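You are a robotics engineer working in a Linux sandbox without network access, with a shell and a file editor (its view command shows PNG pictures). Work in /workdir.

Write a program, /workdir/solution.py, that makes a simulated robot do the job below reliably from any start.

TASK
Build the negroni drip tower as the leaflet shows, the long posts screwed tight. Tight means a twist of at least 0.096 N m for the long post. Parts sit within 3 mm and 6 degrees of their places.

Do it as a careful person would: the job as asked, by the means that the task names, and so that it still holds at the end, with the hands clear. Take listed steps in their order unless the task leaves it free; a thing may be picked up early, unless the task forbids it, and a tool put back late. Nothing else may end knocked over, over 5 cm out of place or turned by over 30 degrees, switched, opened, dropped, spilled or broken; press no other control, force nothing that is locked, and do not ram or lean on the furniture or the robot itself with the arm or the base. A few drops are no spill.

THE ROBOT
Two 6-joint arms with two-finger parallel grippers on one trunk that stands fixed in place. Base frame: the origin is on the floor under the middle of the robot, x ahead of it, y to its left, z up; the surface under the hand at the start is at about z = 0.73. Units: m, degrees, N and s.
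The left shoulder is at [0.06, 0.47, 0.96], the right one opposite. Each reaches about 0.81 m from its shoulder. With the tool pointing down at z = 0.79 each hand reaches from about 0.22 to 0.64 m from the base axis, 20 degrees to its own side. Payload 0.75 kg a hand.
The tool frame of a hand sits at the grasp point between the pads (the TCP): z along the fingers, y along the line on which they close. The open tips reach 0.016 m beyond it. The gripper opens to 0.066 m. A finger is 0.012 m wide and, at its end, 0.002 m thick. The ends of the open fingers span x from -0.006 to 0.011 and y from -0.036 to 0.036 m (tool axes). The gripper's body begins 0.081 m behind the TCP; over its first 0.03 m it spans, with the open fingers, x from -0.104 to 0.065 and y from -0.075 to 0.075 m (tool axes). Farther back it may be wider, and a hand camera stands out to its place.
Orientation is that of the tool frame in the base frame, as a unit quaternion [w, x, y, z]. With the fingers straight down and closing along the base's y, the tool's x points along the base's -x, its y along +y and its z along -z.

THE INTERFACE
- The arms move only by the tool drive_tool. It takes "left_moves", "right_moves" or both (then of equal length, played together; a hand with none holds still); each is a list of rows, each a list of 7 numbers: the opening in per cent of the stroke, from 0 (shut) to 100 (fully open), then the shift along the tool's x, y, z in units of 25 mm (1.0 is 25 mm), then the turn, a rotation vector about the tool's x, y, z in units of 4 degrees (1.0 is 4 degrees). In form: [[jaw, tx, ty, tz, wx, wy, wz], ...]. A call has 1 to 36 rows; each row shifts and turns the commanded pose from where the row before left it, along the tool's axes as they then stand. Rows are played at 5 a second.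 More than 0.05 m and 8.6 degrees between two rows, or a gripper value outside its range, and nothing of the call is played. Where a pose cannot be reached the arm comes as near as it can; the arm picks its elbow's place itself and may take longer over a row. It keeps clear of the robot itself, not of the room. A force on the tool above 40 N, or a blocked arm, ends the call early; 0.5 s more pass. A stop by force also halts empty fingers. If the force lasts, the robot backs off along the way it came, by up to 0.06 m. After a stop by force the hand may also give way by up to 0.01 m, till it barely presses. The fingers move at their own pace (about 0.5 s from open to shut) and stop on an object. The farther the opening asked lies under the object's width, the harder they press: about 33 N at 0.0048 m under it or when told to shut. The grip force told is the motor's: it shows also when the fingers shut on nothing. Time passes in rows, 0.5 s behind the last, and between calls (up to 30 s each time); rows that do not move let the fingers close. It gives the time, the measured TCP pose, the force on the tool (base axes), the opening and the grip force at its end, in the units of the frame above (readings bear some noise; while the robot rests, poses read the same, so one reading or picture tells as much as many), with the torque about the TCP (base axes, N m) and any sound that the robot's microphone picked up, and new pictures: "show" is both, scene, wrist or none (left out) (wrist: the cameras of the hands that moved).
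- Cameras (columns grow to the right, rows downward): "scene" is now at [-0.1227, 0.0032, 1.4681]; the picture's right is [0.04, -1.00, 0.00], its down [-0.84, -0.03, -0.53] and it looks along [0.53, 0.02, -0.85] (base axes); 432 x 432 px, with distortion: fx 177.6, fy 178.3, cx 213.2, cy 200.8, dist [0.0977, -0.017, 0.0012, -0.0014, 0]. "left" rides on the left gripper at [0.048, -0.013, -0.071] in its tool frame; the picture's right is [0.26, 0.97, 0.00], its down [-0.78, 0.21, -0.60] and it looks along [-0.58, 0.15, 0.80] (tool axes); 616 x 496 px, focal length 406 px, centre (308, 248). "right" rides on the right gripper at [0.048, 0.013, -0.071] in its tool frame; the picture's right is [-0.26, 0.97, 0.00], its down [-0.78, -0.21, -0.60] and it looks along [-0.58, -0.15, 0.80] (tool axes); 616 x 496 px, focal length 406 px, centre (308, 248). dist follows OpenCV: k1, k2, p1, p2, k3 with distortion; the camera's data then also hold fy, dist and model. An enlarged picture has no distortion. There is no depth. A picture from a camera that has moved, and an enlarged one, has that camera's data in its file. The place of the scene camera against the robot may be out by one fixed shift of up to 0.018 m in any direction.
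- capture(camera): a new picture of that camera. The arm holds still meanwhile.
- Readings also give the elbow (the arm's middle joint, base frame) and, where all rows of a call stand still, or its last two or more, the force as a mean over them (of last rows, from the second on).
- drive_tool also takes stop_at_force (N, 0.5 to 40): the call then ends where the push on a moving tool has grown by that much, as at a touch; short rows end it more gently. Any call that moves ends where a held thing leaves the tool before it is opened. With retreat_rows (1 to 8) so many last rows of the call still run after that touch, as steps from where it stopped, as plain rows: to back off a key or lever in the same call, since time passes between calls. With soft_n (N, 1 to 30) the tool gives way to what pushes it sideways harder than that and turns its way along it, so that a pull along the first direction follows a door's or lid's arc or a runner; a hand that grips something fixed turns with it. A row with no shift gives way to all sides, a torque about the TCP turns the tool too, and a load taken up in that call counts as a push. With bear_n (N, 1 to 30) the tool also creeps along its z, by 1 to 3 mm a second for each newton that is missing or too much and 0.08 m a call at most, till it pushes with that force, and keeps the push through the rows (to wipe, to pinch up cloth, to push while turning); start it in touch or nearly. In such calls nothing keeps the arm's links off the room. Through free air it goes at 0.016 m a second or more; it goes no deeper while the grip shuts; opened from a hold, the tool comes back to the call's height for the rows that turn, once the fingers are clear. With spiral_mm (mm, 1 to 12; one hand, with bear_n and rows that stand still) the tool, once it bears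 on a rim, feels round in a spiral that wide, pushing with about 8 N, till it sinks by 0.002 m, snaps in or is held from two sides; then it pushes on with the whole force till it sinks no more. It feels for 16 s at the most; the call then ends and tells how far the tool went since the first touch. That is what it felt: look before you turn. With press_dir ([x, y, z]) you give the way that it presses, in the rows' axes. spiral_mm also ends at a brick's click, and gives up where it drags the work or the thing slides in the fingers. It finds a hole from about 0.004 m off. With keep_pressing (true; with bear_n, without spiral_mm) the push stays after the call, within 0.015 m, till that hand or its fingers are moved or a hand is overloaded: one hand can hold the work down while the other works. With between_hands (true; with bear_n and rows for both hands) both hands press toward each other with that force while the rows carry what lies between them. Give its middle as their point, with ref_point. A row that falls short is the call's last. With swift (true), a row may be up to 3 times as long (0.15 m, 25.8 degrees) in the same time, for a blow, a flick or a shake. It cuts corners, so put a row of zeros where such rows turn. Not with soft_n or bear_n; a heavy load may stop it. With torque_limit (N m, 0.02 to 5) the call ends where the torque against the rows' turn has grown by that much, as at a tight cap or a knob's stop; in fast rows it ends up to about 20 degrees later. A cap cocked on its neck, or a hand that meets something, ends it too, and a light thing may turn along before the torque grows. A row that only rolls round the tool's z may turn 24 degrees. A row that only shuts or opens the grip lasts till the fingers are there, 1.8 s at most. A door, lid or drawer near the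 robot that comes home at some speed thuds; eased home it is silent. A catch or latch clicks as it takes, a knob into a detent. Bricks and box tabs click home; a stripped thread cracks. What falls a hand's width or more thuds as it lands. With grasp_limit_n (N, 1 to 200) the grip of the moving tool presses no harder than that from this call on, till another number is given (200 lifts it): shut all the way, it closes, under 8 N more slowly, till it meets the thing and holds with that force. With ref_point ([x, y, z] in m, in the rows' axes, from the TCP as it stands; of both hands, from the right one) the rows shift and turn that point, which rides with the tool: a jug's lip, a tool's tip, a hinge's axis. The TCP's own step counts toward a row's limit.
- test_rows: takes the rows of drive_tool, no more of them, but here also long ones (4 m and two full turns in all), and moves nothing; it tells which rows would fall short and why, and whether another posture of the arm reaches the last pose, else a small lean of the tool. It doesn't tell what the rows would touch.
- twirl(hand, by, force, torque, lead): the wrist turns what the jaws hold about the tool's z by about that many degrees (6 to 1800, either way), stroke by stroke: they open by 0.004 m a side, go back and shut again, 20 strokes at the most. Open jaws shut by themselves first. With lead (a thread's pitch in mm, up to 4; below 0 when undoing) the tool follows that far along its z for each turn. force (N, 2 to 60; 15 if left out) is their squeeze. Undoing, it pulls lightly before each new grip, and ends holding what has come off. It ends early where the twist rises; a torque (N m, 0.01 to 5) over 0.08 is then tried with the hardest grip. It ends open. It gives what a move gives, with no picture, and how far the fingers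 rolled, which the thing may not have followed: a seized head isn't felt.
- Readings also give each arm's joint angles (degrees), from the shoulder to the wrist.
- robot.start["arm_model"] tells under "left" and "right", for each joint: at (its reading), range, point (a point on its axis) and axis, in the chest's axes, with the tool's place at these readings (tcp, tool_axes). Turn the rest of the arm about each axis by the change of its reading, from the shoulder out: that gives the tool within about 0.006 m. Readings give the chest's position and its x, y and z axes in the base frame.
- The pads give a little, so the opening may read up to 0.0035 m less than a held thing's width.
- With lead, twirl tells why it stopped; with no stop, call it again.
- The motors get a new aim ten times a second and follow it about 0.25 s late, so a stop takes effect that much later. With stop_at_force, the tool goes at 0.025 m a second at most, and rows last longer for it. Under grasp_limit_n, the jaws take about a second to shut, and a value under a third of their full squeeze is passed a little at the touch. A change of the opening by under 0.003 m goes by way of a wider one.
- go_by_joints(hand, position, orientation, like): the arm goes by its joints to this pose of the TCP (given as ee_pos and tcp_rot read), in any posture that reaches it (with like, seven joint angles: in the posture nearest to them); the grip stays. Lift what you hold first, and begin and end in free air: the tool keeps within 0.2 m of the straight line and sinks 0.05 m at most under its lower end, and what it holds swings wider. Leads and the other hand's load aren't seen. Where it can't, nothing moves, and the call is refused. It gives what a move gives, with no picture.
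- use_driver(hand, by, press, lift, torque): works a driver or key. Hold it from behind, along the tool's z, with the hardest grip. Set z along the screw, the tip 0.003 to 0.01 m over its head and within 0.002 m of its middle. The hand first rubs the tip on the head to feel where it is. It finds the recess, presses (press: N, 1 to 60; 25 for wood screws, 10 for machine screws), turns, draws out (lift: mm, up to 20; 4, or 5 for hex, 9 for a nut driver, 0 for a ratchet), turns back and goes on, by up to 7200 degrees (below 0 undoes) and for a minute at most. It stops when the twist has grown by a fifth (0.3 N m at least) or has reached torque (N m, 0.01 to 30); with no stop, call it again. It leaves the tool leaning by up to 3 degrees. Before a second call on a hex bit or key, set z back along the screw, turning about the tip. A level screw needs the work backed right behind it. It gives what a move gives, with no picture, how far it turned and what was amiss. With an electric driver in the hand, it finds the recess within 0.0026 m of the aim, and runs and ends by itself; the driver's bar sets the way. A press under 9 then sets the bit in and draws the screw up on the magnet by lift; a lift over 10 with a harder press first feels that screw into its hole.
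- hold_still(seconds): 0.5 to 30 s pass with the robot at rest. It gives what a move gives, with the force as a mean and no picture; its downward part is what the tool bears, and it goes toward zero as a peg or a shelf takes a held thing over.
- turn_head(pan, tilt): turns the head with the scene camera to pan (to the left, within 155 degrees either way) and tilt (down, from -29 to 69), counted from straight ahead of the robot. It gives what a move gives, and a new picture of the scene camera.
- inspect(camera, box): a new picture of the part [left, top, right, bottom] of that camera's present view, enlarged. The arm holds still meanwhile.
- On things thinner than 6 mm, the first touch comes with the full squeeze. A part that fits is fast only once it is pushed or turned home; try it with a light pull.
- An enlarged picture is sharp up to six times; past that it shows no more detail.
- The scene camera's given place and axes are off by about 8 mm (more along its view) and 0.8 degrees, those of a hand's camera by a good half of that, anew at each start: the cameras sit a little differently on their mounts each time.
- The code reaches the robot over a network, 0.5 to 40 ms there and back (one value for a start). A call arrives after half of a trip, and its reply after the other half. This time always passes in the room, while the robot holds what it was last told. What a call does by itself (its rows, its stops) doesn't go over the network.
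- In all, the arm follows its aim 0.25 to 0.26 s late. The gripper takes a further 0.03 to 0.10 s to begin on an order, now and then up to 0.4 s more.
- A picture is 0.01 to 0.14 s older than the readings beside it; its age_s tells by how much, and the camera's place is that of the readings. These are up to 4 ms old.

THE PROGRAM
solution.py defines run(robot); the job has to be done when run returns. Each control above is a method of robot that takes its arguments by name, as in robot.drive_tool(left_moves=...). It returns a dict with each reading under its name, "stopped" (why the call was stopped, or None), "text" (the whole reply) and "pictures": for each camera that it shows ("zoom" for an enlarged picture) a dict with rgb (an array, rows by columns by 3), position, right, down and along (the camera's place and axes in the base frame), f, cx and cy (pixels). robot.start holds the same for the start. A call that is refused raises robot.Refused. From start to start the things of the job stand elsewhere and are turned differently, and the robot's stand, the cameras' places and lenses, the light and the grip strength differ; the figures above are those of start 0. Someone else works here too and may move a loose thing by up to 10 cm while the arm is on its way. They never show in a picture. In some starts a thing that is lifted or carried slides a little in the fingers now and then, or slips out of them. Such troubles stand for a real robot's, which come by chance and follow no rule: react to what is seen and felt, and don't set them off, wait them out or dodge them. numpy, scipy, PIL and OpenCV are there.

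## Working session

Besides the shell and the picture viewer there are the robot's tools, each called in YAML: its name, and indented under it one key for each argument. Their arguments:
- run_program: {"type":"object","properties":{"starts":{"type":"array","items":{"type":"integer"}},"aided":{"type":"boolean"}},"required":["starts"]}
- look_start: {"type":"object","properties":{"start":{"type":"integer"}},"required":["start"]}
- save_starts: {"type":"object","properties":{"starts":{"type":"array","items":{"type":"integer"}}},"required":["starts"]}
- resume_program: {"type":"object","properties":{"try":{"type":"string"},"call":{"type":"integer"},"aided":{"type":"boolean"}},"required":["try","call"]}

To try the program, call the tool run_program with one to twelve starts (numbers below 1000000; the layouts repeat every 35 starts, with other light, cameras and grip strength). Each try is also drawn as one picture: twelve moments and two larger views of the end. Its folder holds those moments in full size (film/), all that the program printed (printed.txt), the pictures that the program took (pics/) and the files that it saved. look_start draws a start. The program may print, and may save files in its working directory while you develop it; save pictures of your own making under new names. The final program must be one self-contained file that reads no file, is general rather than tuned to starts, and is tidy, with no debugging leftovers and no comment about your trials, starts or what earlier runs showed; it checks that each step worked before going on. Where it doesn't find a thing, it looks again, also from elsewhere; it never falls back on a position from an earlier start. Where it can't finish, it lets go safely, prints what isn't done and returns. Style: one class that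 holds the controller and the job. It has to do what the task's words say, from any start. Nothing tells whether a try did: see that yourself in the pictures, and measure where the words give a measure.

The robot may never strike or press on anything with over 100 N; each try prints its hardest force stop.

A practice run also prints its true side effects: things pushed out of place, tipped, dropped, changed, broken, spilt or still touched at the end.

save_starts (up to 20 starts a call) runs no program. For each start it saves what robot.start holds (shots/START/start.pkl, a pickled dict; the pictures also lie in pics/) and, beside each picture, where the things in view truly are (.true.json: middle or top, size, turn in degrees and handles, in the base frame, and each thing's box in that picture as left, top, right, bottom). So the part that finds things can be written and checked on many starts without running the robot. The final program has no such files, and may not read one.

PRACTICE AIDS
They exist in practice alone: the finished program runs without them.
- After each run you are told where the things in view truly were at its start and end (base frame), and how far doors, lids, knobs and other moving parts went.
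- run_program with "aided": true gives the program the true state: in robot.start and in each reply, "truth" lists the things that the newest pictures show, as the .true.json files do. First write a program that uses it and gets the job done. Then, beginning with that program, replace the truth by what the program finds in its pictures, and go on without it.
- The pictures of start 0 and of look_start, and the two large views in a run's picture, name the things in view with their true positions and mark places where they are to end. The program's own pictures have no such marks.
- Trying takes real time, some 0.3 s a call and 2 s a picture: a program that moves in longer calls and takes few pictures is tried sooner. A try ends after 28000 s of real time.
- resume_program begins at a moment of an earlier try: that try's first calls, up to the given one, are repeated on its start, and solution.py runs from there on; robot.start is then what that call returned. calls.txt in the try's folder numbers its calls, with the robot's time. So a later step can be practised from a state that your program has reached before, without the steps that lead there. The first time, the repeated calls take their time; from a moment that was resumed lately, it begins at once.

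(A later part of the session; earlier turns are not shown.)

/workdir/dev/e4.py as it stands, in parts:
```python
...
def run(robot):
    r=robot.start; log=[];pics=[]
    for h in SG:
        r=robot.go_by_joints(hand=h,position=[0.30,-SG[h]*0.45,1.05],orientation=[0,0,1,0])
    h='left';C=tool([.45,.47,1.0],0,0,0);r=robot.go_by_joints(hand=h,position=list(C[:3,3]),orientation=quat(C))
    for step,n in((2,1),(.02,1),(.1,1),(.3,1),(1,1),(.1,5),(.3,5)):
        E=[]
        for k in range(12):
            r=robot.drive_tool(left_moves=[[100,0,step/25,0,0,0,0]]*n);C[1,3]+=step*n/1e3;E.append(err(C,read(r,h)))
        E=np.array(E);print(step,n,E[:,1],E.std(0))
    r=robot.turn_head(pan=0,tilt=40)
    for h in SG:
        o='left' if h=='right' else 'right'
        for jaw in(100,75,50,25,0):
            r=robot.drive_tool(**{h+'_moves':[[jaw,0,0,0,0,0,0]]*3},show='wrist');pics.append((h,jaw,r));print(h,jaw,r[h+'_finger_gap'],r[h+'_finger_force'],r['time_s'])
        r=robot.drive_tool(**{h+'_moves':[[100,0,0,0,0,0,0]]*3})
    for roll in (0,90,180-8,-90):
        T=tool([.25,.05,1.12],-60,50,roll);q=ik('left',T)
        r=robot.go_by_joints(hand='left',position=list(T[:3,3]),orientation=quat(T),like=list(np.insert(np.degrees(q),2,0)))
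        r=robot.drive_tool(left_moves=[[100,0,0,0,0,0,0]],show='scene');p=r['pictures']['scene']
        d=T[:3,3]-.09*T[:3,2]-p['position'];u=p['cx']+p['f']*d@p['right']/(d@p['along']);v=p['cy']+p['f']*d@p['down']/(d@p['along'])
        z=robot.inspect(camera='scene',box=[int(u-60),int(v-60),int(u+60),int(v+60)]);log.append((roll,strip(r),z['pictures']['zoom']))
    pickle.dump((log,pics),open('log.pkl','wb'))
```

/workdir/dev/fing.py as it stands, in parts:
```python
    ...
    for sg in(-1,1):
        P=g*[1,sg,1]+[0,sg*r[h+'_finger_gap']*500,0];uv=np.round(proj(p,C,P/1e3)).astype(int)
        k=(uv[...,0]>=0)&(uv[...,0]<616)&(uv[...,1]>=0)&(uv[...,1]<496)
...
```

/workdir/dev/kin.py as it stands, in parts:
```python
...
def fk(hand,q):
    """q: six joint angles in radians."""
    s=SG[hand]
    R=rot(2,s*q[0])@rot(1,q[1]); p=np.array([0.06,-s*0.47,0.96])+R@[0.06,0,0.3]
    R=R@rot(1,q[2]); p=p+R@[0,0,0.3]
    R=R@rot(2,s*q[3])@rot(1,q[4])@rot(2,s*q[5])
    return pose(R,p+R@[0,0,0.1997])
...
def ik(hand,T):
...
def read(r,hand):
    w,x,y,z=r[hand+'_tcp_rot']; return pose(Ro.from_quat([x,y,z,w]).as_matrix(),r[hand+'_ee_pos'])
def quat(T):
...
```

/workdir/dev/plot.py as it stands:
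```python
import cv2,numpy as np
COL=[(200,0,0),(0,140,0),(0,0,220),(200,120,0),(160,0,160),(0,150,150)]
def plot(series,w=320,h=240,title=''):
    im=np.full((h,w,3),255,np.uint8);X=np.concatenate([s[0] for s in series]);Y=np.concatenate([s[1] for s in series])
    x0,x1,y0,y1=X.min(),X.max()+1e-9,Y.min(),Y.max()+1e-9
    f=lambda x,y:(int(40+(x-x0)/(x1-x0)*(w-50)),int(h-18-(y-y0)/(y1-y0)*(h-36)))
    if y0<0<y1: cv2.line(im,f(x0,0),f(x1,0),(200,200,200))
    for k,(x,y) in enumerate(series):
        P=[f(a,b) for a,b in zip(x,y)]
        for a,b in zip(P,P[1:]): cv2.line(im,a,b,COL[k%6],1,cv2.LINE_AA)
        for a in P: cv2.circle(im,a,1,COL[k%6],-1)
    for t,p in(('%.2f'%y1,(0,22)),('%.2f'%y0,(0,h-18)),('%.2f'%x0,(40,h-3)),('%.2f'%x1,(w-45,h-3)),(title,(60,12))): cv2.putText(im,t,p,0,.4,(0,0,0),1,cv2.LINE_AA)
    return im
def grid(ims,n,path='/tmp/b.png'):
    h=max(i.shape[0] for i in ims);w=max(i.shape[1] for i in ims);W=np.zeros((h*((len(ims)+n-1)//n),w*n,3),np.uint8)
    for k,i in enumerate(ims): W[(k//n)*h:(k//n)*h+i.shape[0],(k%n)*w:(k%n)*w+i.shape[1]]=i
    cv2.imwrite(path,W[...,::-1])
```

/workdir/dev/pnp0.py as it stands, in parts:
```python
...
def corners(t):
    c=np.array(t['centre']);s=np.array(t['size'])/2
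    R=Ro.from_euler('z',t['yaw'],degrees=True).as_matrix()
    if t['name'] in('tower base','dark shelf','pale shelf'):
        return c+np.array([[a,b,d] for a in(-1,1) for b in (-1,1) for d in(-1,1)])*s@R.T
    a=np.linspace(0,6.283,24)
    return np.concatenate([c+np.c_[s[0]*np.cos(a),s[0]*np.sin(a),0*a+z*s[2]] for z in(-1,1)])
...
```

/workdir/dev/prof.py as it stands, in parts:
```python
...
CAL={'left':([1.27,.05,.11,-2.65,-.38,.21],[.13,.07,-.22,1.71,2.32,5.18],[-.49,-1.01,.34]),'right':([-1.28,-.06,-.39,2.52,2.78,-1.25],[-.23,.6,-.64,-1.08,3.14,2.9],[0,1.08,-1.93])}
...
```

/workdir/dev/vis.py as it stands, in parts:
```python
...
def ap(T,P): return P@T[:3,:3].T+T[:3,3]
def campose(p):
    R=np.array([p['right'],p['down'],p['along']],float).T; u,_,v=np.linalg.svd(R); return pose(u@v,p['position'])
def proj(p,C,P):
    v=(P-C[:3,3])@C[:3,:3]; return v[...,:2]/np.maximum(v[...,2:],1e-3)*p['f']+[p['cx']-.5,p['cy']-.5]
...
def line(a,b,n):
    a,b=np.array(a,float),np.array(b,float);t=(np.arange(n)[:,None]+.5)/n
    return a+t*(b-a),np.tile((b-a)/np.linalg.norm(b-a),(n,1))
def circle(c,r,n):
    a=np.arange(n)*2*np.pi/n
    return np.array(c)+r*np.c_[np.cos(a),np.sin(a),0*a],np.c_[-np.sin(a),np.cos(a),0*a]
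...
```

View /tmp/b.png

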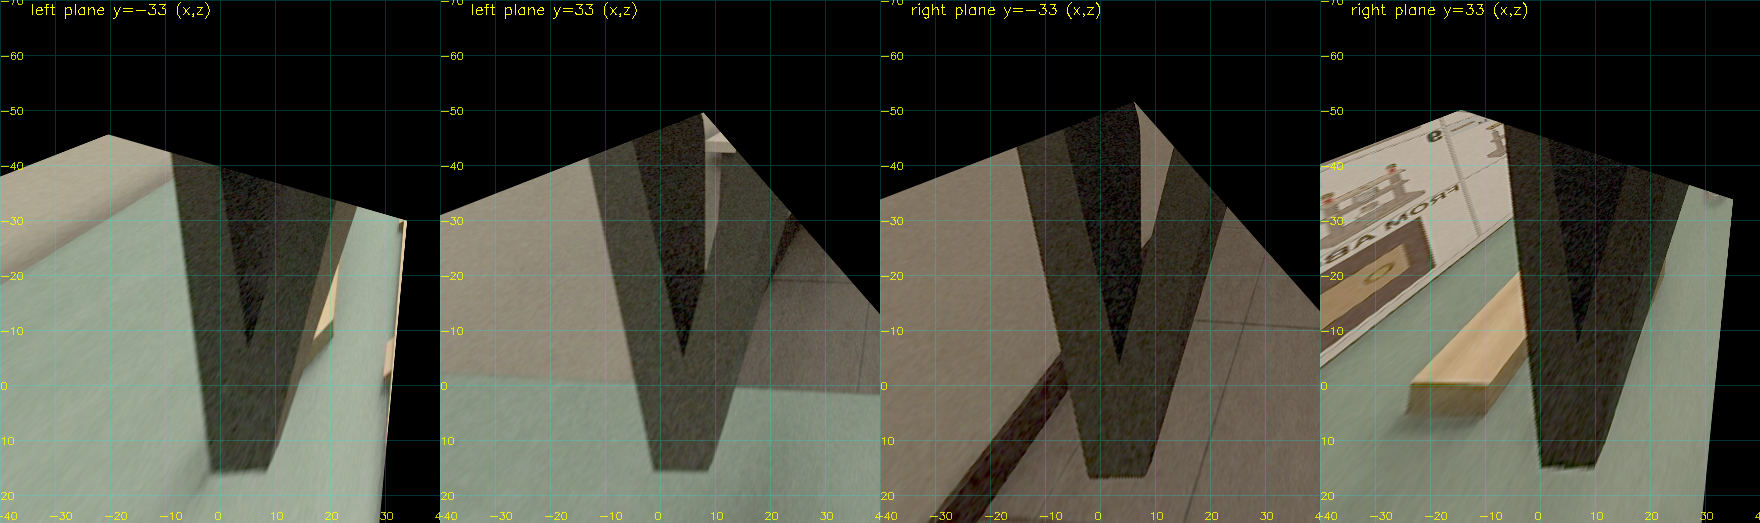

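```bash
cd /workdir/dev; sed -i "s/,'x at y0'.*$/)/" fing.py; python3 fing.py | tail -n +5; cat > grip2.py <<'EOF'
from prof import *
log,pics=pickle.load(open('../runs/007_start0/log.pkl','rb'))
ims=[]
BOX=[((-32,32),(-75,75),(-112,-81)),((-104,-30),(-24,24),(-135,-81)),((40,65),(-26,0),(-92,-68)),((-30,30),(-35,35),(-215,-112)),((-16,30),(33,62),(-81,-45)),((-16,30),(-62,-33),(-81,-45))]
for roll,r,p in log:
    T=fk('left',ik('left',read(r,'left'))+np.radians(CAL['left'][0]));C=campose(p)
    im=cv2.resize((255*(p['rgb']/255.)**.55).astype(np.uint8),None,fx=2,fy=2,interpolation=cv2.INTER_CUBIC)
    tips=proj(p,C,ap(T,np.array([[3.5,33,16],[3.5,-33,16]])/1e3))*2
    sh=np.array([0,0.])
    for t in tips: cv2.circle(im,tuple((t+sh).astype(int)),4,(255,0,0))
    for b in BOX:
        c=np.array([[x,y,z] for x in b[0] for y in b[1] for z in b[2]])/1e3;u=(proj(p,C,ap(T,c))*2+sh).astype(int)
        for i in range(8):
            for k in(1,2,4):
                if not i&k: cv2.line(im,tuple(u[i]),tuple(u[i|k]),(0,255,255),1)
    ims.append(cv2.resize(im[100:800,100:800],(480,480),interpolation=cv2.INTER_AREA))
grid(ims,4)
EOF
python3 grip2.py
```

```text
20.0 x -30.0 29.0 ymax 44.0
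16.0 x -30.0 39.0 ymax 44.0
12.0 x -30.0 39.0 ymax 44.0
8.0 x -30.0 39.0 ymax 44.0
4.0 x -30.0 39.0 ymax 44.0
0.0 x -30.0 39.0 ymax 44.0
-4.0 x -30.0 39.0 ymax 44.0
-8.0 x -30.0 39.0 ymax 44.0
-12.0 x -30.0 39.0 ymax 44.0
-16.0 x -30.0 39.0 ymax 44.0
-20.0 x -30.0 39.0 ymax 44.0
-24.0 x -30.0 39.0 ymax 44.0
-28.0 x -30.0 39.0 ymax 44.0
-32.0 x -30.0 39.0 ymax 44.0
-36.0 x -30.0 39.0 ymax 44.0
-40.0 x -30.0 39.0 ymax 44.0
-44.0 x -30.0 39.0 ymax 44.0
-48.0 x -30.0 39.0 ymax 44.0
-52.0 x -30.0 39.0 ymax 44.0
-56.0 x -30.0 39.0 ymax 44.0
```

View /tmp/b.png

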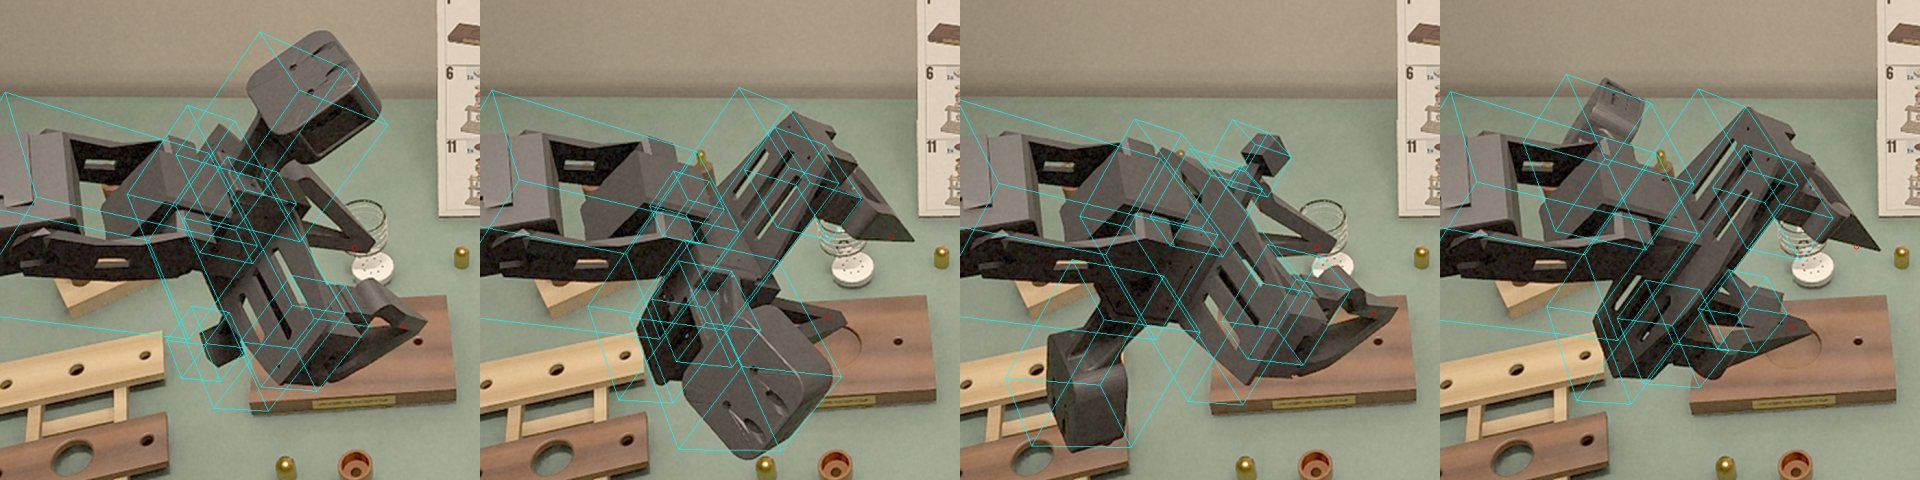

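```bash
cd /workdir/dev
python3 prof.py 19 25 27 31 39 30 && python3 -c "
import cv2;i=cv2.imread('/tmp/b.png');cv2.imwrite('/tmp/b.png',cv2.resize(i,None,fx=.8,fy=.8,interpolation=cv2.INTER_AREA))"
```

```text
(no output)
```

View /tmp/b.png

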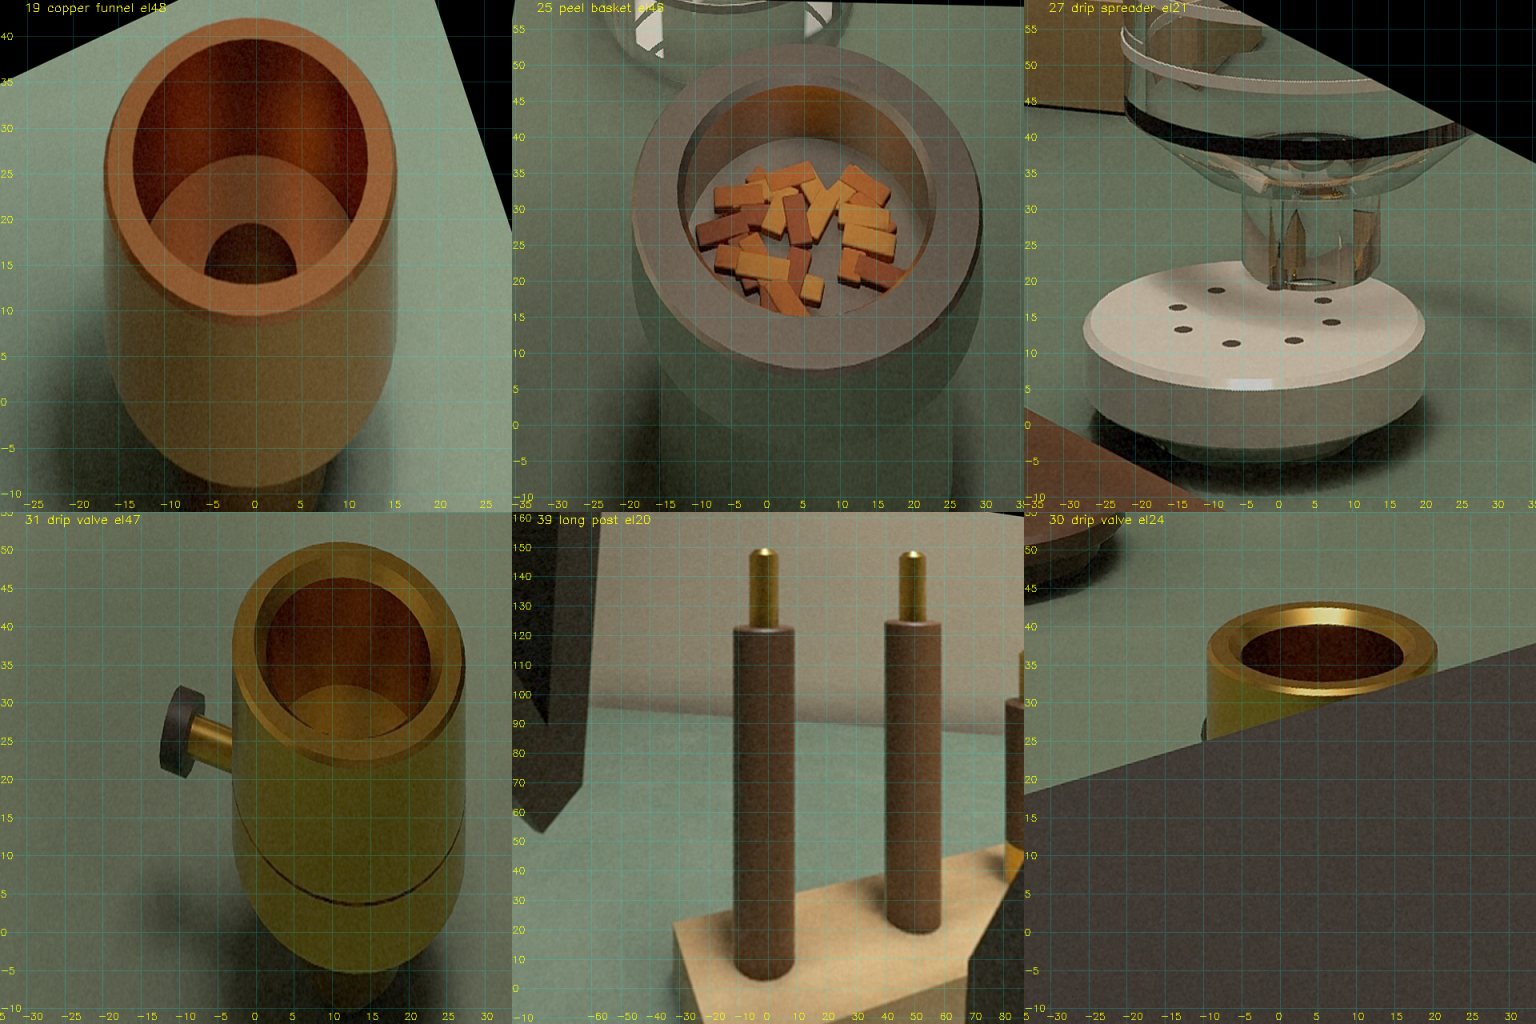

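```bash
mkdir -p /workdir/src; cd /workdir/src; cat > a_geometry.py <<'EOF'
"""Builds the negroni drip tower.

Lengths are in millimetres and angles in radians unless a name says otherwise.
Poses are 4 x 4 matrices. One Kalman filter holds the errors of the arms and
cameras together with the poses of all things; it is fed by fitting the outlines
of the known shapes to the pictures.
"""
import itertools
from types import SimpleNamespace as Record

import cv2
import numpy as np
from scipy.spatial import ConvexHull
from scipy.spatial.transform import Rotation

DEG = np.pi / 180
TABLE = 730.0
SIDE = {"left": -1, "right": 1}
UP = np.array([0.0, 0.0, 1.0])


# ---------------------------------------------------------------- geometry

def pose(rotation=np.eye(3), position=(0, 0, 0)):
    result = np.eye(4)
    result[:3, :3], result[:3, 3] = rotation, position
    return result


def shift(x=0.0, y=0.0, z=0.0):
    return pose(position=(x, y, z))


def turn(axis, angle):
    """A rotation about the x, y or z axis (0, 1, 2)."""
    i, j = (axis + 1) % 3, (axis + 2) % 3
    result = np.eye(4)
    result[i, i] = result[j, j] = np.cos(angle)
    result[j, i] = np.sin(angle)
    result[i, j] = -result[j, i]
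    return result


def nudge(vector):
    """The pose given by a rotation vector and a shift."""
    return pose(cv2.Rodrigues(np.asarray(vector[:3], float))[0], vector[3:])


def inverse(frame):
    return pose(frame[:3, :3].T, -frame[:3, :3].T @ frame[:3, 3])


def apply(frame, points):
    return np.asarray(points) @ frame[:3, :3].T + frame[:3, 3]


def adjoint(frame):
    """Turns a small nudge in this frame's axes into a twist of the world."""
    rotation, (x, y, z) = frame[:3, :3], frame[:3, 3]
    result = np.zeros((6, 6))
    result[:3, :3] = result[3:, 3:] = rotation
    result[3:, :3] = np.array([[0, -z, y], [z, 0, -x], [-y, x, 0]]) @ rotation
    return result


def rotation_between(a, b):
    """The rotation vector, in world axes, that takes pose a to pose b."""
    return Rotation.from_matrix(b[:3, :3] @ a[:3, :3].T).as_rotvec()


def between(a, b, part):
    step = Rotation.from_rotvec(rotation_between(a, b) * part).as_matrix()
    return pose(step @ a[:3, :3], a[:3, 3] + part * (b[:3, 3] - a[:3, 3]))


def norm(vectors):
    return np.linalg.norm(vectors, axis=-1)


def unit(vectors):
    return vectors / np.maximum(norm(vectors), 1e-9)[..., None]


def wrap(angle, period=2 * np.pi):
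    return (angle + period / 2) % period - period / 2


def yaw_of(frame):
    return np.arctan2(frame[1, 0], frame[0, 0])


def tilt_of(frame):
    return np.arccos(np.clip(frame[2, 2], -1, 1))


def hull(points):
    """A convex body, as its corners and its bounding planes."""
    points = np.array(points, float)
    body = ConvexHull(points)
    return Record(corners=points[body.vertices], planes=np.unique(body.equations.round(5), axis=0))


def cuboid(xs, ys, zs):
    return hull(list(itertools.product(xs, ys, zs)))


# ---------------------------------------------------------------- the arms

REACH = 199.7
JOINT_LOW = np.array([-100, -95, 24, -115, 14, -168]) * DEG
JOINT_HIGH = np.array([100, 64, 165, 115, 120, 168]) * DEG
OPEN = 66.0
PAD_X, PAD_TIP = 3.5, 16.0
FINGERS = [hull([(x, side * y, z) for z, xs, ys in ((16, (-2, 9), (0, 2)), (-35, (-10.5, 23), (0, 19)),
                                                    (-81, (-17, 30), (0, 38))) for x in xs for y in ys])
           for side in (-1, 1)]
HAND = [cuboid((-30, 32), (-75, 75), (-114, -81)), cuboid((-104, -30), (-25, 25), (-140, -81)),
        cuboid((32, 65), (-28, 28), (-100, -69)), cuboid((-32, 32), (-38, 38), (-215, -114))]
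FOREARM = cuboid((-32, 32), (-42, 42), (-25, 325))
UPPER_ARM = cuboid((-35, 90), (-50, 50), (0, 335))
CAMERA_ON_HAND = {hand: turn(2, side * 14.85 * DEG) @ shift(49.7, 0, -71) @ turn(1, -36.64 * DEG) @ turn(2, np.pi / 2)
                  for hand, side in SIDE.items()}


def links(hand, q):
    """The frames behind each of the six joints; the last is the tool's."""
    side = SIDE[hand]
    steps = (shift(60, -470 * side, 960) @ turn(2, side * q[0]), turn(1, q[1]), shift(60, 0, 300) @ turn(1, q[2]),
             shift(z=300) @ turn(2, side * q[3]), turn(1, q[4]), shift(z=REACH) @ turn(2, side * q[5]))
    return list(itertools.accumulate(steps, np.matmul))


def joints_for(hand, tool):
    """Joint angles, elbow up, that come as near to this tool pose as the arm's length allows."""
    side = SIDE[hand]
    wrist = tool[:3, 3] - REACH * tool[:3, 2] - (60, -470 * side, 960)
    upper, lower, crank = np.hypot(60, 300), 300.0, np.arctan2(60, 300)
    bend = np.arccos(np.clip((wrist @ wrist - upper ** 2 - lower ** 2) / (2 * upper * lower), -1, 1))
    bearing = np.arctan2(wrist[1], wrist[0])
    line = np.arctan2(np.hypot(wrist[0], wrist[1]), wrist[2])
    shoulder = line - np.arctan2(lower * np.sin(bend), upper + lower * np.cos(bend)) - crank
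    rest = (turn(2, bearing) @ turn(1, shoulder + bend + crank)).T @ tool
    return np.array([side * bearing, shoulder, bend + crank, side * np.arctan2(rest[1, 2], rest[0, 2]),
                     np.arccos(np.clip(rest[2, 2], -1, 1)), side * np.arctan2(rest[2, 1], -rest[2, 0])])


def joint_room(q):
    """How far the nearest joint is from the end of its usable range."""
    return min((q - JOINT_LOW).min(), (JOINT_HIGH - q).min())


# ---------------------------------------------------------------- shapes

GRID = 0.25


def turned(profile, creases=(), bands=None, frame=np.eye(4)):
    """A solid of revolution. Creases are visible circles (radius, height); glass has painted bands."""
    profile = np.array(profile, float)
    radius, height = profile.max(0)
    section = np.vstack([profile, profile[::-1] * (-1, 1)])
    filled = np.zeros((int((height + 16) / GRID), int((radius + 16) / GRID)), np.uint8)
    cv2.fillPoly(filled, [np.round((section + 8) / GRID).astype(np.int32)], 1)
    field = (cv2.distanceTransform(1 - filled, cv2.DIST_L2, 3) - cv2.distanceTransform(filled, cv2.DIST_L2, 3)) * GRID
    return Record(round=True, profile=profile, creases=creases, bands=bands, field=field, frame=frame)


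def board(length, width, height, holes=(), frame=np.eye(4)):
    """A box lying along x, with holes (x, radius, chamfer) along its middle line."""
    return Record(round=False, size=np.array([length, width, height], float), holes=holes, bands=None, frame=frame)


def ring(radius, height, step, x=0.0):
    angles = np.linspace(0, 2 * np.pi, max(10, int(2 * np.pi * radius / step)), endpoint=False)
    cos, sin = np.cos(angles), np.sin(angles)
    return np.c_[x + radius * cos, radius * sin, 0 * cos + height], np.c_[-sin, cos, 0 * cos]


def stroke(start, end, step):
    start, end = np.array(start, float), np.array(end, float)
    count = max(1, int(norm(end - start) / step))
    parts = (np.arange(count)[:, None] + 0.5) / count
    return start + parts * (end - start), np.tile(unit(end - start), (count, 1))


def turned_edges(piece, eye, step):
    """Yields points, tangents and whether they are painted bands, as seen from the eye."""
    profile, glass = piece.profile, piece.bands is not None
    normals = unit(np.diff(profile, axis=0)[:, ::-1] * (1, -1))
    distance, bearing = np.hypot(eye[0], eye[1]), np.arctan2(eye[1], eye[0])

    def facing(normal, points):
        outward = unit(points * (1, 1, 0))
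        return ((normal[0] * outward + normal[1] * UP) * unit(eye - points)).sum(1)

    for radius, height in piece.creases:
        yield *ring(radius, height, step), False
    for radius, height in piece.bands or ():
        points, tangents = ring(radius, height, step)
        near = facing((1, 0), points) > -0.1
        yield points[near], tangents[near], True
    for k, ((r0, z0), (r1, z1), normal) in enumerate(zip(profile, profile[1:], normals)):
        if r0 > 0 and not glass:
            points, tangents = ring(r0, z0, step)
            outline = facing(normals[k - 1], points) * facing(normal, points) < 0
            if (r0, z0) not in piece.creases:
                yield points[outline], tangents[outline], False
        if normal[0] > 0.3 and z1 - z0 > 2.5:
            cosine = (r0 - normal[1] / normal[0] * (eye[2] - z0)) / max(distance, 1e-6)
            for angle in bearing + np.arccos(cosine) * np.array([-1, 1]) if abs(cosine) < 1 else ():
                cos, sin = np.cos(angle), np.sin(angle)
                yield *stroke((r0 * cos, r0 * sin, z0), (r1 * cos, r1 * sin, z1), step * (1.5 if glass else 0.7)), False


def board_edges(piece, eye, step):
    length, width, height = piece.size
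    corners = np.array([(1, 1), (-1, 1), (-1, -1), (1, -1)]) * (length / 2, width / 2)
    seen = [eye[1] > width / 2, eye[0] < -length / 2, eye[1] < -width / 2, eye[0] > length / 2]
    for k in range(4):
        a, b = corners[k], corners[(k + 1) % 4]
        yield *stroke((*a, height), (*b, height), step), False
        if seen[k]:
            yield *stroke((*a, 0), (*b, 0), 2 * step), False
        if seen[k] != seen[k - 1]:
            yield *stroke((*a, 0), (*a, height), step), False
    for x, radius, chamfer in piece.holes if eye[2] > height else ():
        yield *ring(radius + chamfer, height, 0.7 * step, x), False


def distance_to(piece, points):
    """Signed distance from points (in the piece's frame) to the piece; only small values are exact."""
    if piece.round:
        rows, columns = piece.field.shape
        row = np.clip((points[..., 2] + 8) / GRID + 0.5, 0, rows - 1).astype(int)
        column = np.minimum((np.hypot(points[..., 0], points[..., 1]) + 8) / GRID + 0.5, columns - 1).astype(int)
        return piece.field[row, column]
    result = (np.abs(points - (0, 0, piece.size[2] / 2)) - piece.size / 2).max(-1)
    for x, radius, _ in piece.holes:
        result = np.maximum(result, radius - np.hypot(points[..., 0] - x, points[..., 1]))
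    return result


def skin(piece, step=5.0):
    """Points spread over the piece's outside."""
    if piece.round:
        top = int(piece.profile[:, 1].argmax()) + 2
        outer = piece.profile[:top]
        levels = [a + t * (b - a) for a, b in zip(outer, outer[1:])
                  for t in np.linspace(0, 1, int(norm(b - a) / step) + 1, endpoint=False)] + [outer[-1]]
        points = np.vstack([ring(radius, height, step)[0] for radius, height in levels])
    else:
        spacing = step * (1.4 if piece.size.max() < 260 else 3)
        axes = [np.linspace(0, 1, int(size / spacing) + 2) for size in piece.size]
        grid = np.array(list(itertools.product(*axes)))
        points = (grid[((grid == 0) | (grid == 1)).any(1)] - (0.5, 0.5, 0)) * piece.size
    return apply(piece.frame, points)


def shape(*pieces, grip=None):
    """A thing's shape. Grip is (width, lowest height for the fingertips, top of the gripped band)."""
    points = np.vstack([skin(piece) for piece in pieces])
    centre = (points.min(0) + points.max(0)) / 2
    return Record(pieces=pieces, skin=points, centre=centre, radius=norm(points - centre).max(), grip=grip,
                  height=points[:, 2].max(), round=pieces[0].round, glass=pieces[0].bands is not None)


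SPAN = 66.0
SHAPES = {
    "base": shape(board(200, 120, 26, [(-SPAN, 4.2, 0.6), (0, 28, 0.5), (SPAN, 4.2, 0.6)])),
    "dark shelf": shape(board(168, 54, 10, [(-SPAN, 5.5, 0.7), (0, 18, 0.7), (SPAN, 5.5, 0.7)]), grip=(54, -3, 10)),
    "pale shelf": shape(board(168, 54, 10, [(-SPAN, 5.5, 0.7), (0, 7, 0.7), (SPAN, 5.5, 0.7)]), grip=(54, -3, 10)),
    "long post": shape(turned([(0, 0), (4, 0), (4, 12), (10.3, 12), (10.3, 126), (9.5, 127), (4.8, 127), (4.8, 148),
                               (3, 150), (0, 150)], [(10.3, 12), (10.3, 126), (4.8, 148)]), grip=(20.6, 97, 126)),
    "short post": shape(turned([(0, 13), (5, 13), (5, 0), (10.3, 0), (10.3, 76), (9.5, 77), (4.8, 77), (4.8, 96),
                                (3, 98), (0, 98)], [(10.3, 0), (10.3, 17), (10.3, 76), (4.8, 96)]), grip=(20.6, 50, 76)),
    "finial": shape(turned([(0, 13), (5, 13), (5, 0), (9, 0), (9, 19.5), (6.7, 24), (3, 26), (0, 26)],
                           [(9, 0), (9, 13)]), grip=(18, 4, 19.5)),
    "funnel": shape(turned([(0, 0), (8, 0), (8, 12), (15.5, 12), (15.5, 31.5), (15, 32), (12.5, 32), (12.5, 20),
                            (5, 18), (5, 5), (0, 5)], [(15.5, 31.5), (12.5, 32), (5, 18)]), grip=(31, 14, 31.5)),
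    "basket": shape(turned([(0, 0), (20, 0), (20, 27), (23.7, 27), (23.7, 36.5), (23.2, 37), (17.5, 37), (16, 35.5),
                            (16, 28), (0, 28)], [(23.7, 36.5), (16, 35.5)]), grip=(47.4, 29.5, 36.5)),
    "spreader": shape(turned([(0, 0), (15.5, 0), (15.5, 6), (23.5, 6), (23.5, 14), (22.5, 15), (0, 15)],
                             [(23.5, 14)]), grip=(47, 8, 14)),
    "valve": shape(turned([(0, 0), (6.5, 0), (6.5, 20), (14.7, 20), (14.7, 42.3), (14, 43), (12.5, 43), (10.5, 41),
                           (10.5, 30), (0, 30)], [(14.7, 42.3), (10.5, 41)]),
                   turned([(0, 0), (2, 0), (2, 7), (4.5, 7), (4.5, 11), (0, 11)], [(4.5, 11)],
                          frame=shift(14.5, 0, 33) @ turn(1, np.pi / 2)), grip=(29.4, 24, 42)),
    "lid": shape(turned([(0, 0), (23.5, 0), (23.5, 6), (27.7, 6), (27.7, 11), (26.7, 12), (7, 12), (7, 24.5),
                         (5.5, 26), (0, 26)], [(27.7, 11), (7, 12), (7, 24.5)]), grip=(14, 14.5, 24.5)),
    "flask": shape(turned([(0, 0), (27, 0), (27, 40), (24, 48), (12, 56), (12, 66), (9, 66), (0, 60)],
                          [(12, 66), (9.5, 66)], [(27.3, 13.5), (27.3, 24.5), (27.3, 35.5)]), grip=(54, 16, 40)),
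    "chamber": shape(turned([(0, 0), (17.5, 0), (17.5, 21), (24, 21), (24, 57), (21, 57), (21, 22), (0, 22)],
                            [(24, 57), (21, 57)], [(24.3, 33.5), (24.3, 46.5)]), grip=(48, 33, 57)),
    "reservoir": shape(turned([(0, 0), (10, 0), (10, 13), (27, 24), (27, 61), (24, 61), (24, 25), (0, 15)],
                              [(27, 61), (24, 61)], [(27.3, 33), (27.3, 42.5), (27.3, 52)]), grip=(54, 34, 61)),
    "rack": shape(board(240, 44, 22)),
    "long block": shape(board(230, 64, 28, [(-75, 9, 0), (0, 18, 0), (75, 10.5, 0)])),
    "small block": shape(board(60, 60, 28, [(0, 7.5, 0)])),
}
EOF
cat > b_sight.py <<'EOF'


# ---------------------------------------------------------------- pictures

def project(view, camera, points):
    local = (points - camera[:3, 3]) @ camera[:3, :3]
    return local[..., :2] / np.maximum(local[..., 2:], 1.0) * view.f + view.centre


def colours(rgb):
    """Logarithmic brightness, two colour differences and the blue channel, lightly smoothed."""
    log = cv2.GaussianBlur(np.log(rgb.astype(np.float32) + 12), (0, 0), 0.8)
    red, green, blue = cv2.split(log)
    return cv2.merge([(red + green + blue) / 3, 1.8 * (red - green), 1.2 * ((red + green) / 2 - blue), blue])


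def sample(image, pixels, mode=cv2.INTER_LINEAR):
    pixels = pixels.astype(np.float32)
    return cv2.remap(image, pixels[..., 0], pixels[..., 1], mode, borderMode=cv2.BORDER_REPLICATE)


def edge_maps(image, band_width):
    """Sixteen maps: edge strength across eight directions, then the same for thin bright lines."""
    dx, dy = (cv2.Sobel(image[..., :3], cv2.CV_32F, *order, scale=0.25) for order in ((1, 0), (0, 1)))
    xx, xy, yy = (dx * dx).sum(2), (dx * dy).sum(2), (dy * dy).sum(2)
    blue = cv2.GaussianBlur(image[..., 3], (0, 0), max(0.4, band_width / 3))
    reach = band_width / 2 + 1.6
    across, lines = [], []
    for angle in np.arange(8) * np.pi / 8:
        cos, sin = np.cos(angle), np.sin(angle)
        across.append(np.sqrt(np.maximum(xx * cos * cos + 2 * xy * cos * sin + yy * sin * sin, 0)))
        sides = [cv2.warpAffine(blue, np.float32([[1, 0, way * cos], [0, 1, way * sin]]), blue.shape[::-1],
                                borderMode=cv2.BORDER_REPLICATE) for way in (-reach, reach)]
        lines.append(blue - np.maximum(*sides))
    maps = [np.maximum(kind[k] - 0.7 * np.maximum(kind[k - 4], 0), 0) for kind in (across, lines) for k in range(8)]
    return [(m * m / (m * m + 0.07 ** 2)).astype(np.float32) for m in maps]


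def spread(maps, radius):
    """The maps widened by a radius in pixels, less their local mean so that clutter does not score."""
    result = []
    for plane in maps:
        if radius >= 2:
            plane = cv2.dilate(cv2.blur(plane, (2, 2)), np.ones((int(radius) + 1,) * 2, np.uint8))
        size = int(6 * radius + 7) | 1
        result.append(cv2.GaussianBlur(plane, (0, 0), 0.6 * radius) - 0.8 * cv2.blur(plane, (size, size)))
    return np.array(result)


def map_index(normals, bands):
    return np.round(np.arctan2(normals[:, 1], normals[:, 0]) / (np.pi / 8)).astype(int) % 8 + 8 * bands


def find_edges(image, pixels, normals, bands, band_width, window):
    """For each outline point: the offset along its normal of the likeliest edge, and that edge's strength."""
    flank = int(round(band_width + 3.2))
    offsets = np.arange(-2 * window - flank, 2 * window + flank + 1) / 2
    along = normals[:, ::-1] * (1, -1)
    line = pixels[:, None] + offsets[:, None] * normals[:, None]
    profile = sum(sample(image, line + way * along[:, None]) for way in (-1.4, 0, 1.4)) / 3
    slope = norm(profile[:, flank + 2:2 - flank, :3] - profile[:, flank - 2:-2 - flank, :3])
    blue = cv2.GaussianBlur(profile[..., 3], (15, 1), max(0.5, band_width / 1.5))
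    ridge = blue[:, flank:-flank] - np.maximum(blue[:, :-2 * flank], blue[:, 2 * flank:])
    strength = np.where(bands[:, None], ridge, slope)
    offsets = offsets[flank:-flank]
    peaks = (strength[:, 1:-1] >= strength[:, :-2]) & (strength[:, 1:-1] >= strength[:, 2:])
    merit = peaks * np.minimum(strength[:, 1:-1], 0.25) * np.exp(-(offsets[1:-1] / window) ** 2)
    row, best = np.arange(len(pixels)), merit.argmax(1) + 1
    before, top, after = (strength[row, best + k] for k in (-1, 0, 1))
    fine = np.clip(0.5 * (before - after) / np.minimum(before - 2 * top + after, -1e-6), -1, 1)
    return offsets[best] + fine / 2, top * peaks[row, best - 1]


def behind(body, eye, points, margin):
    """Whether the sight lines from the eye to the points (in the body's frame) pass through the convex body."""
    start = body.planes[:, :3] @ eye + body.planes[:, 3] - margin
    rate = (points - eye) @ body.planes[:, :3].T
    crossing = -start / np.where(np.abs(rate) < 1e-9, 1e-9, rate)
    enter = np.where(rate < 0, crossing, 0).max(1)
    leave = np.where(rate >= 0, crossing, 1).min(1)
    return enter < leave


class Failure(Exception):
    """A step could not be done."""


class TowerBuilder:
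    """Holds the estimate of the world, the arm controller and the job."""

    def __init__(self, robot):
        self.robot = robot
        self.random = np.random.default_rng(0)
        self.mean, self.covariance = np.zeros(0), np.zeros((0, 0))
        self.things, self.arms = {}, {}
        self.scene = Record(mount=self.new_state([1.0 * DEG] * 3 + [11.0] * 3), given=np.eye(4))
        for hand in SIDE:
            self.arms[hand] = Record(
                offsets=self.new_state(np.array([1.0, 0.6, 0.8, 2.5, 2.5, 2.0]) * DEG), stand=self.new_state([7.0] * 3),
                mount=self.new_state([0.45 * DEG] * 3 + [3.5] * 3), jitter=self.new_state(JITTER),
                command=None, held=None, jaw=OPEN, bias=np.zeros((6, 2)), way=np.zeros(6), camera_shift=None)
        self.take(robot.start)
        for hand, arm in self.arms.items():
            arm.command = arm.read

    # ------------------------------------------------------------ the estimate

    def new_state(self, deviations):
        """Adds unknowns to the filter and gives their indices."""
        index = np.arange(len(self.mean), len(self.mean) + len(deviations))
        self.mean = np.pad(self.mean, (0, len(index)))
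        self.covariance = np.pad(self.covariance, (0, len(index)))
        self.forget(index, deviations)
        return index

    def forget(self, index, deviations):
        self.mean[index] = self.covariance[index, :] = self.covariance[:, index] = 0
        self.covariance[index, index] = np.square(deviations)

    def loosen(self, index, deviations):
        self.covariance[index, index] += np.square(deviations)

    def put(self, name, frame, deviations, parent=None, kind=None):
        """Starts a thing afresh at a pose within its parent: the world (None), a hand or another thing."""
        if name not in self.things:
            kind = kind or name.rstrip(" 12")
            self.things[name] = Record(kind=kind, shape=SHAPES[kind], index=self.new_state(deviations))
        thing = self.things[name]
        thing.frame, thing.parent = frame, parent
        self.forget(thing.index, deviations)

    def locate(self, name):
        """The true pose of a hand's tool or of a thing, and how it twists with the unknowns."""
        change = np.zeros((6, len(self.mean)))
        if name is None:
            return np.eye(4), change
        if name in SIDE:
            return self.locate_tool(name, self.arms[name].q)
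        thing = self.things[name]
        parent, change = self.locate(thing.parent)
        change[:, thing.index] = adjoint(parent @ thing.frame)
        return parent @ thing.frame @ nudge(self.mean[thing.index]), change

    def locate_tool(self, hand, q):
        arm, side = self.arms[hand], SIDE[hand]
        frames = [shift(*self.mean[arm.stand]) @ frame for frame in links(hand, q + self.mean[arm.offsets])]
        change = np.zeros((6, len(self.mean)))
        for index, frame, axis in zip(arm.offsets, frames, (2, 1, 1, 2, 1, 2)):
            change[:, index] = adjoint(frame)[:, axis] * (side if axis == 2 else 1)
        change[3:, arm.stand] = np.eye(3)
        change[:, arm.jitter] = adjoint(frames[-1])
        return frames[-1] @ nudge(self.mean[arm.jitter]), change

    def where(self, name):
        return self.locate(name)[0]

    def locate_camera(self, camera):
        if camera == "scene":
            nominal, change, index = self.scene.given, self.locate(None)[1], self.scene.mount
        else:
            tool, change = self.locate(camera)
            nominal, index = tool @ CAMERA_ON_HAND[camera], self.arms[camera].mount
        change[:, index] = adjoint(nominal)
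        return nominal @ nudge(self.mean[index]), change

    def take(self, reply):
        """Takes over the readings of a reply, and gives views of its pictures."""
        for hand, arm in self.arms.items():
            if hand + "_ee_pos" in reply:
                rotation = Rotation.from_quat(np.roll(reply[hand + "_tcp_rot"], -1)).as_matrix()
                arm.read = pose(rotation, 1000 * np.array(reply[hand + "_ee_pos"]))
                arm.q = joints_for(hand, arm.read)
                arm.gap, arm.squeeze = 1000 * reply[hand + "_finger_gap"], reply[hand + "_finger_force"]
                arm.force = np.array(reply[hand + "_force"])
        return {camera: self.view_of(camera, picture) for camera, picture in reply.get("pictures", {}).items()
                if camera != "zoom"}

    def view_of(self, camera, picture):
        axes = Rotation.from_matrix(np.array([picture[key] for key in ("right", "down", "along")]).T).as_matrix()
        if camera == "scene":
            self.scene.given = pose(axes, 1000 * np.array(picture["position"]))
        else:
            arm = self.arms[camera]
            arm.read = pose(axes @ CAMERA_ON_HAND[camera][:3, :3].T, arm.read[:3, 3])
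            arm.q = joints_for(camera, arm.read)
        return Record(camera=camera, rgb=picture["rgb"], image=colours(picture["rgb"]), f=picture["f"],
                      centre=np.array([picture["cx"], picture["cy"]]) - 0.5)

    # ------------------------------------------------------------ fitting shapes to pictures

    def bodies(self, hand, q=None, gap=None):
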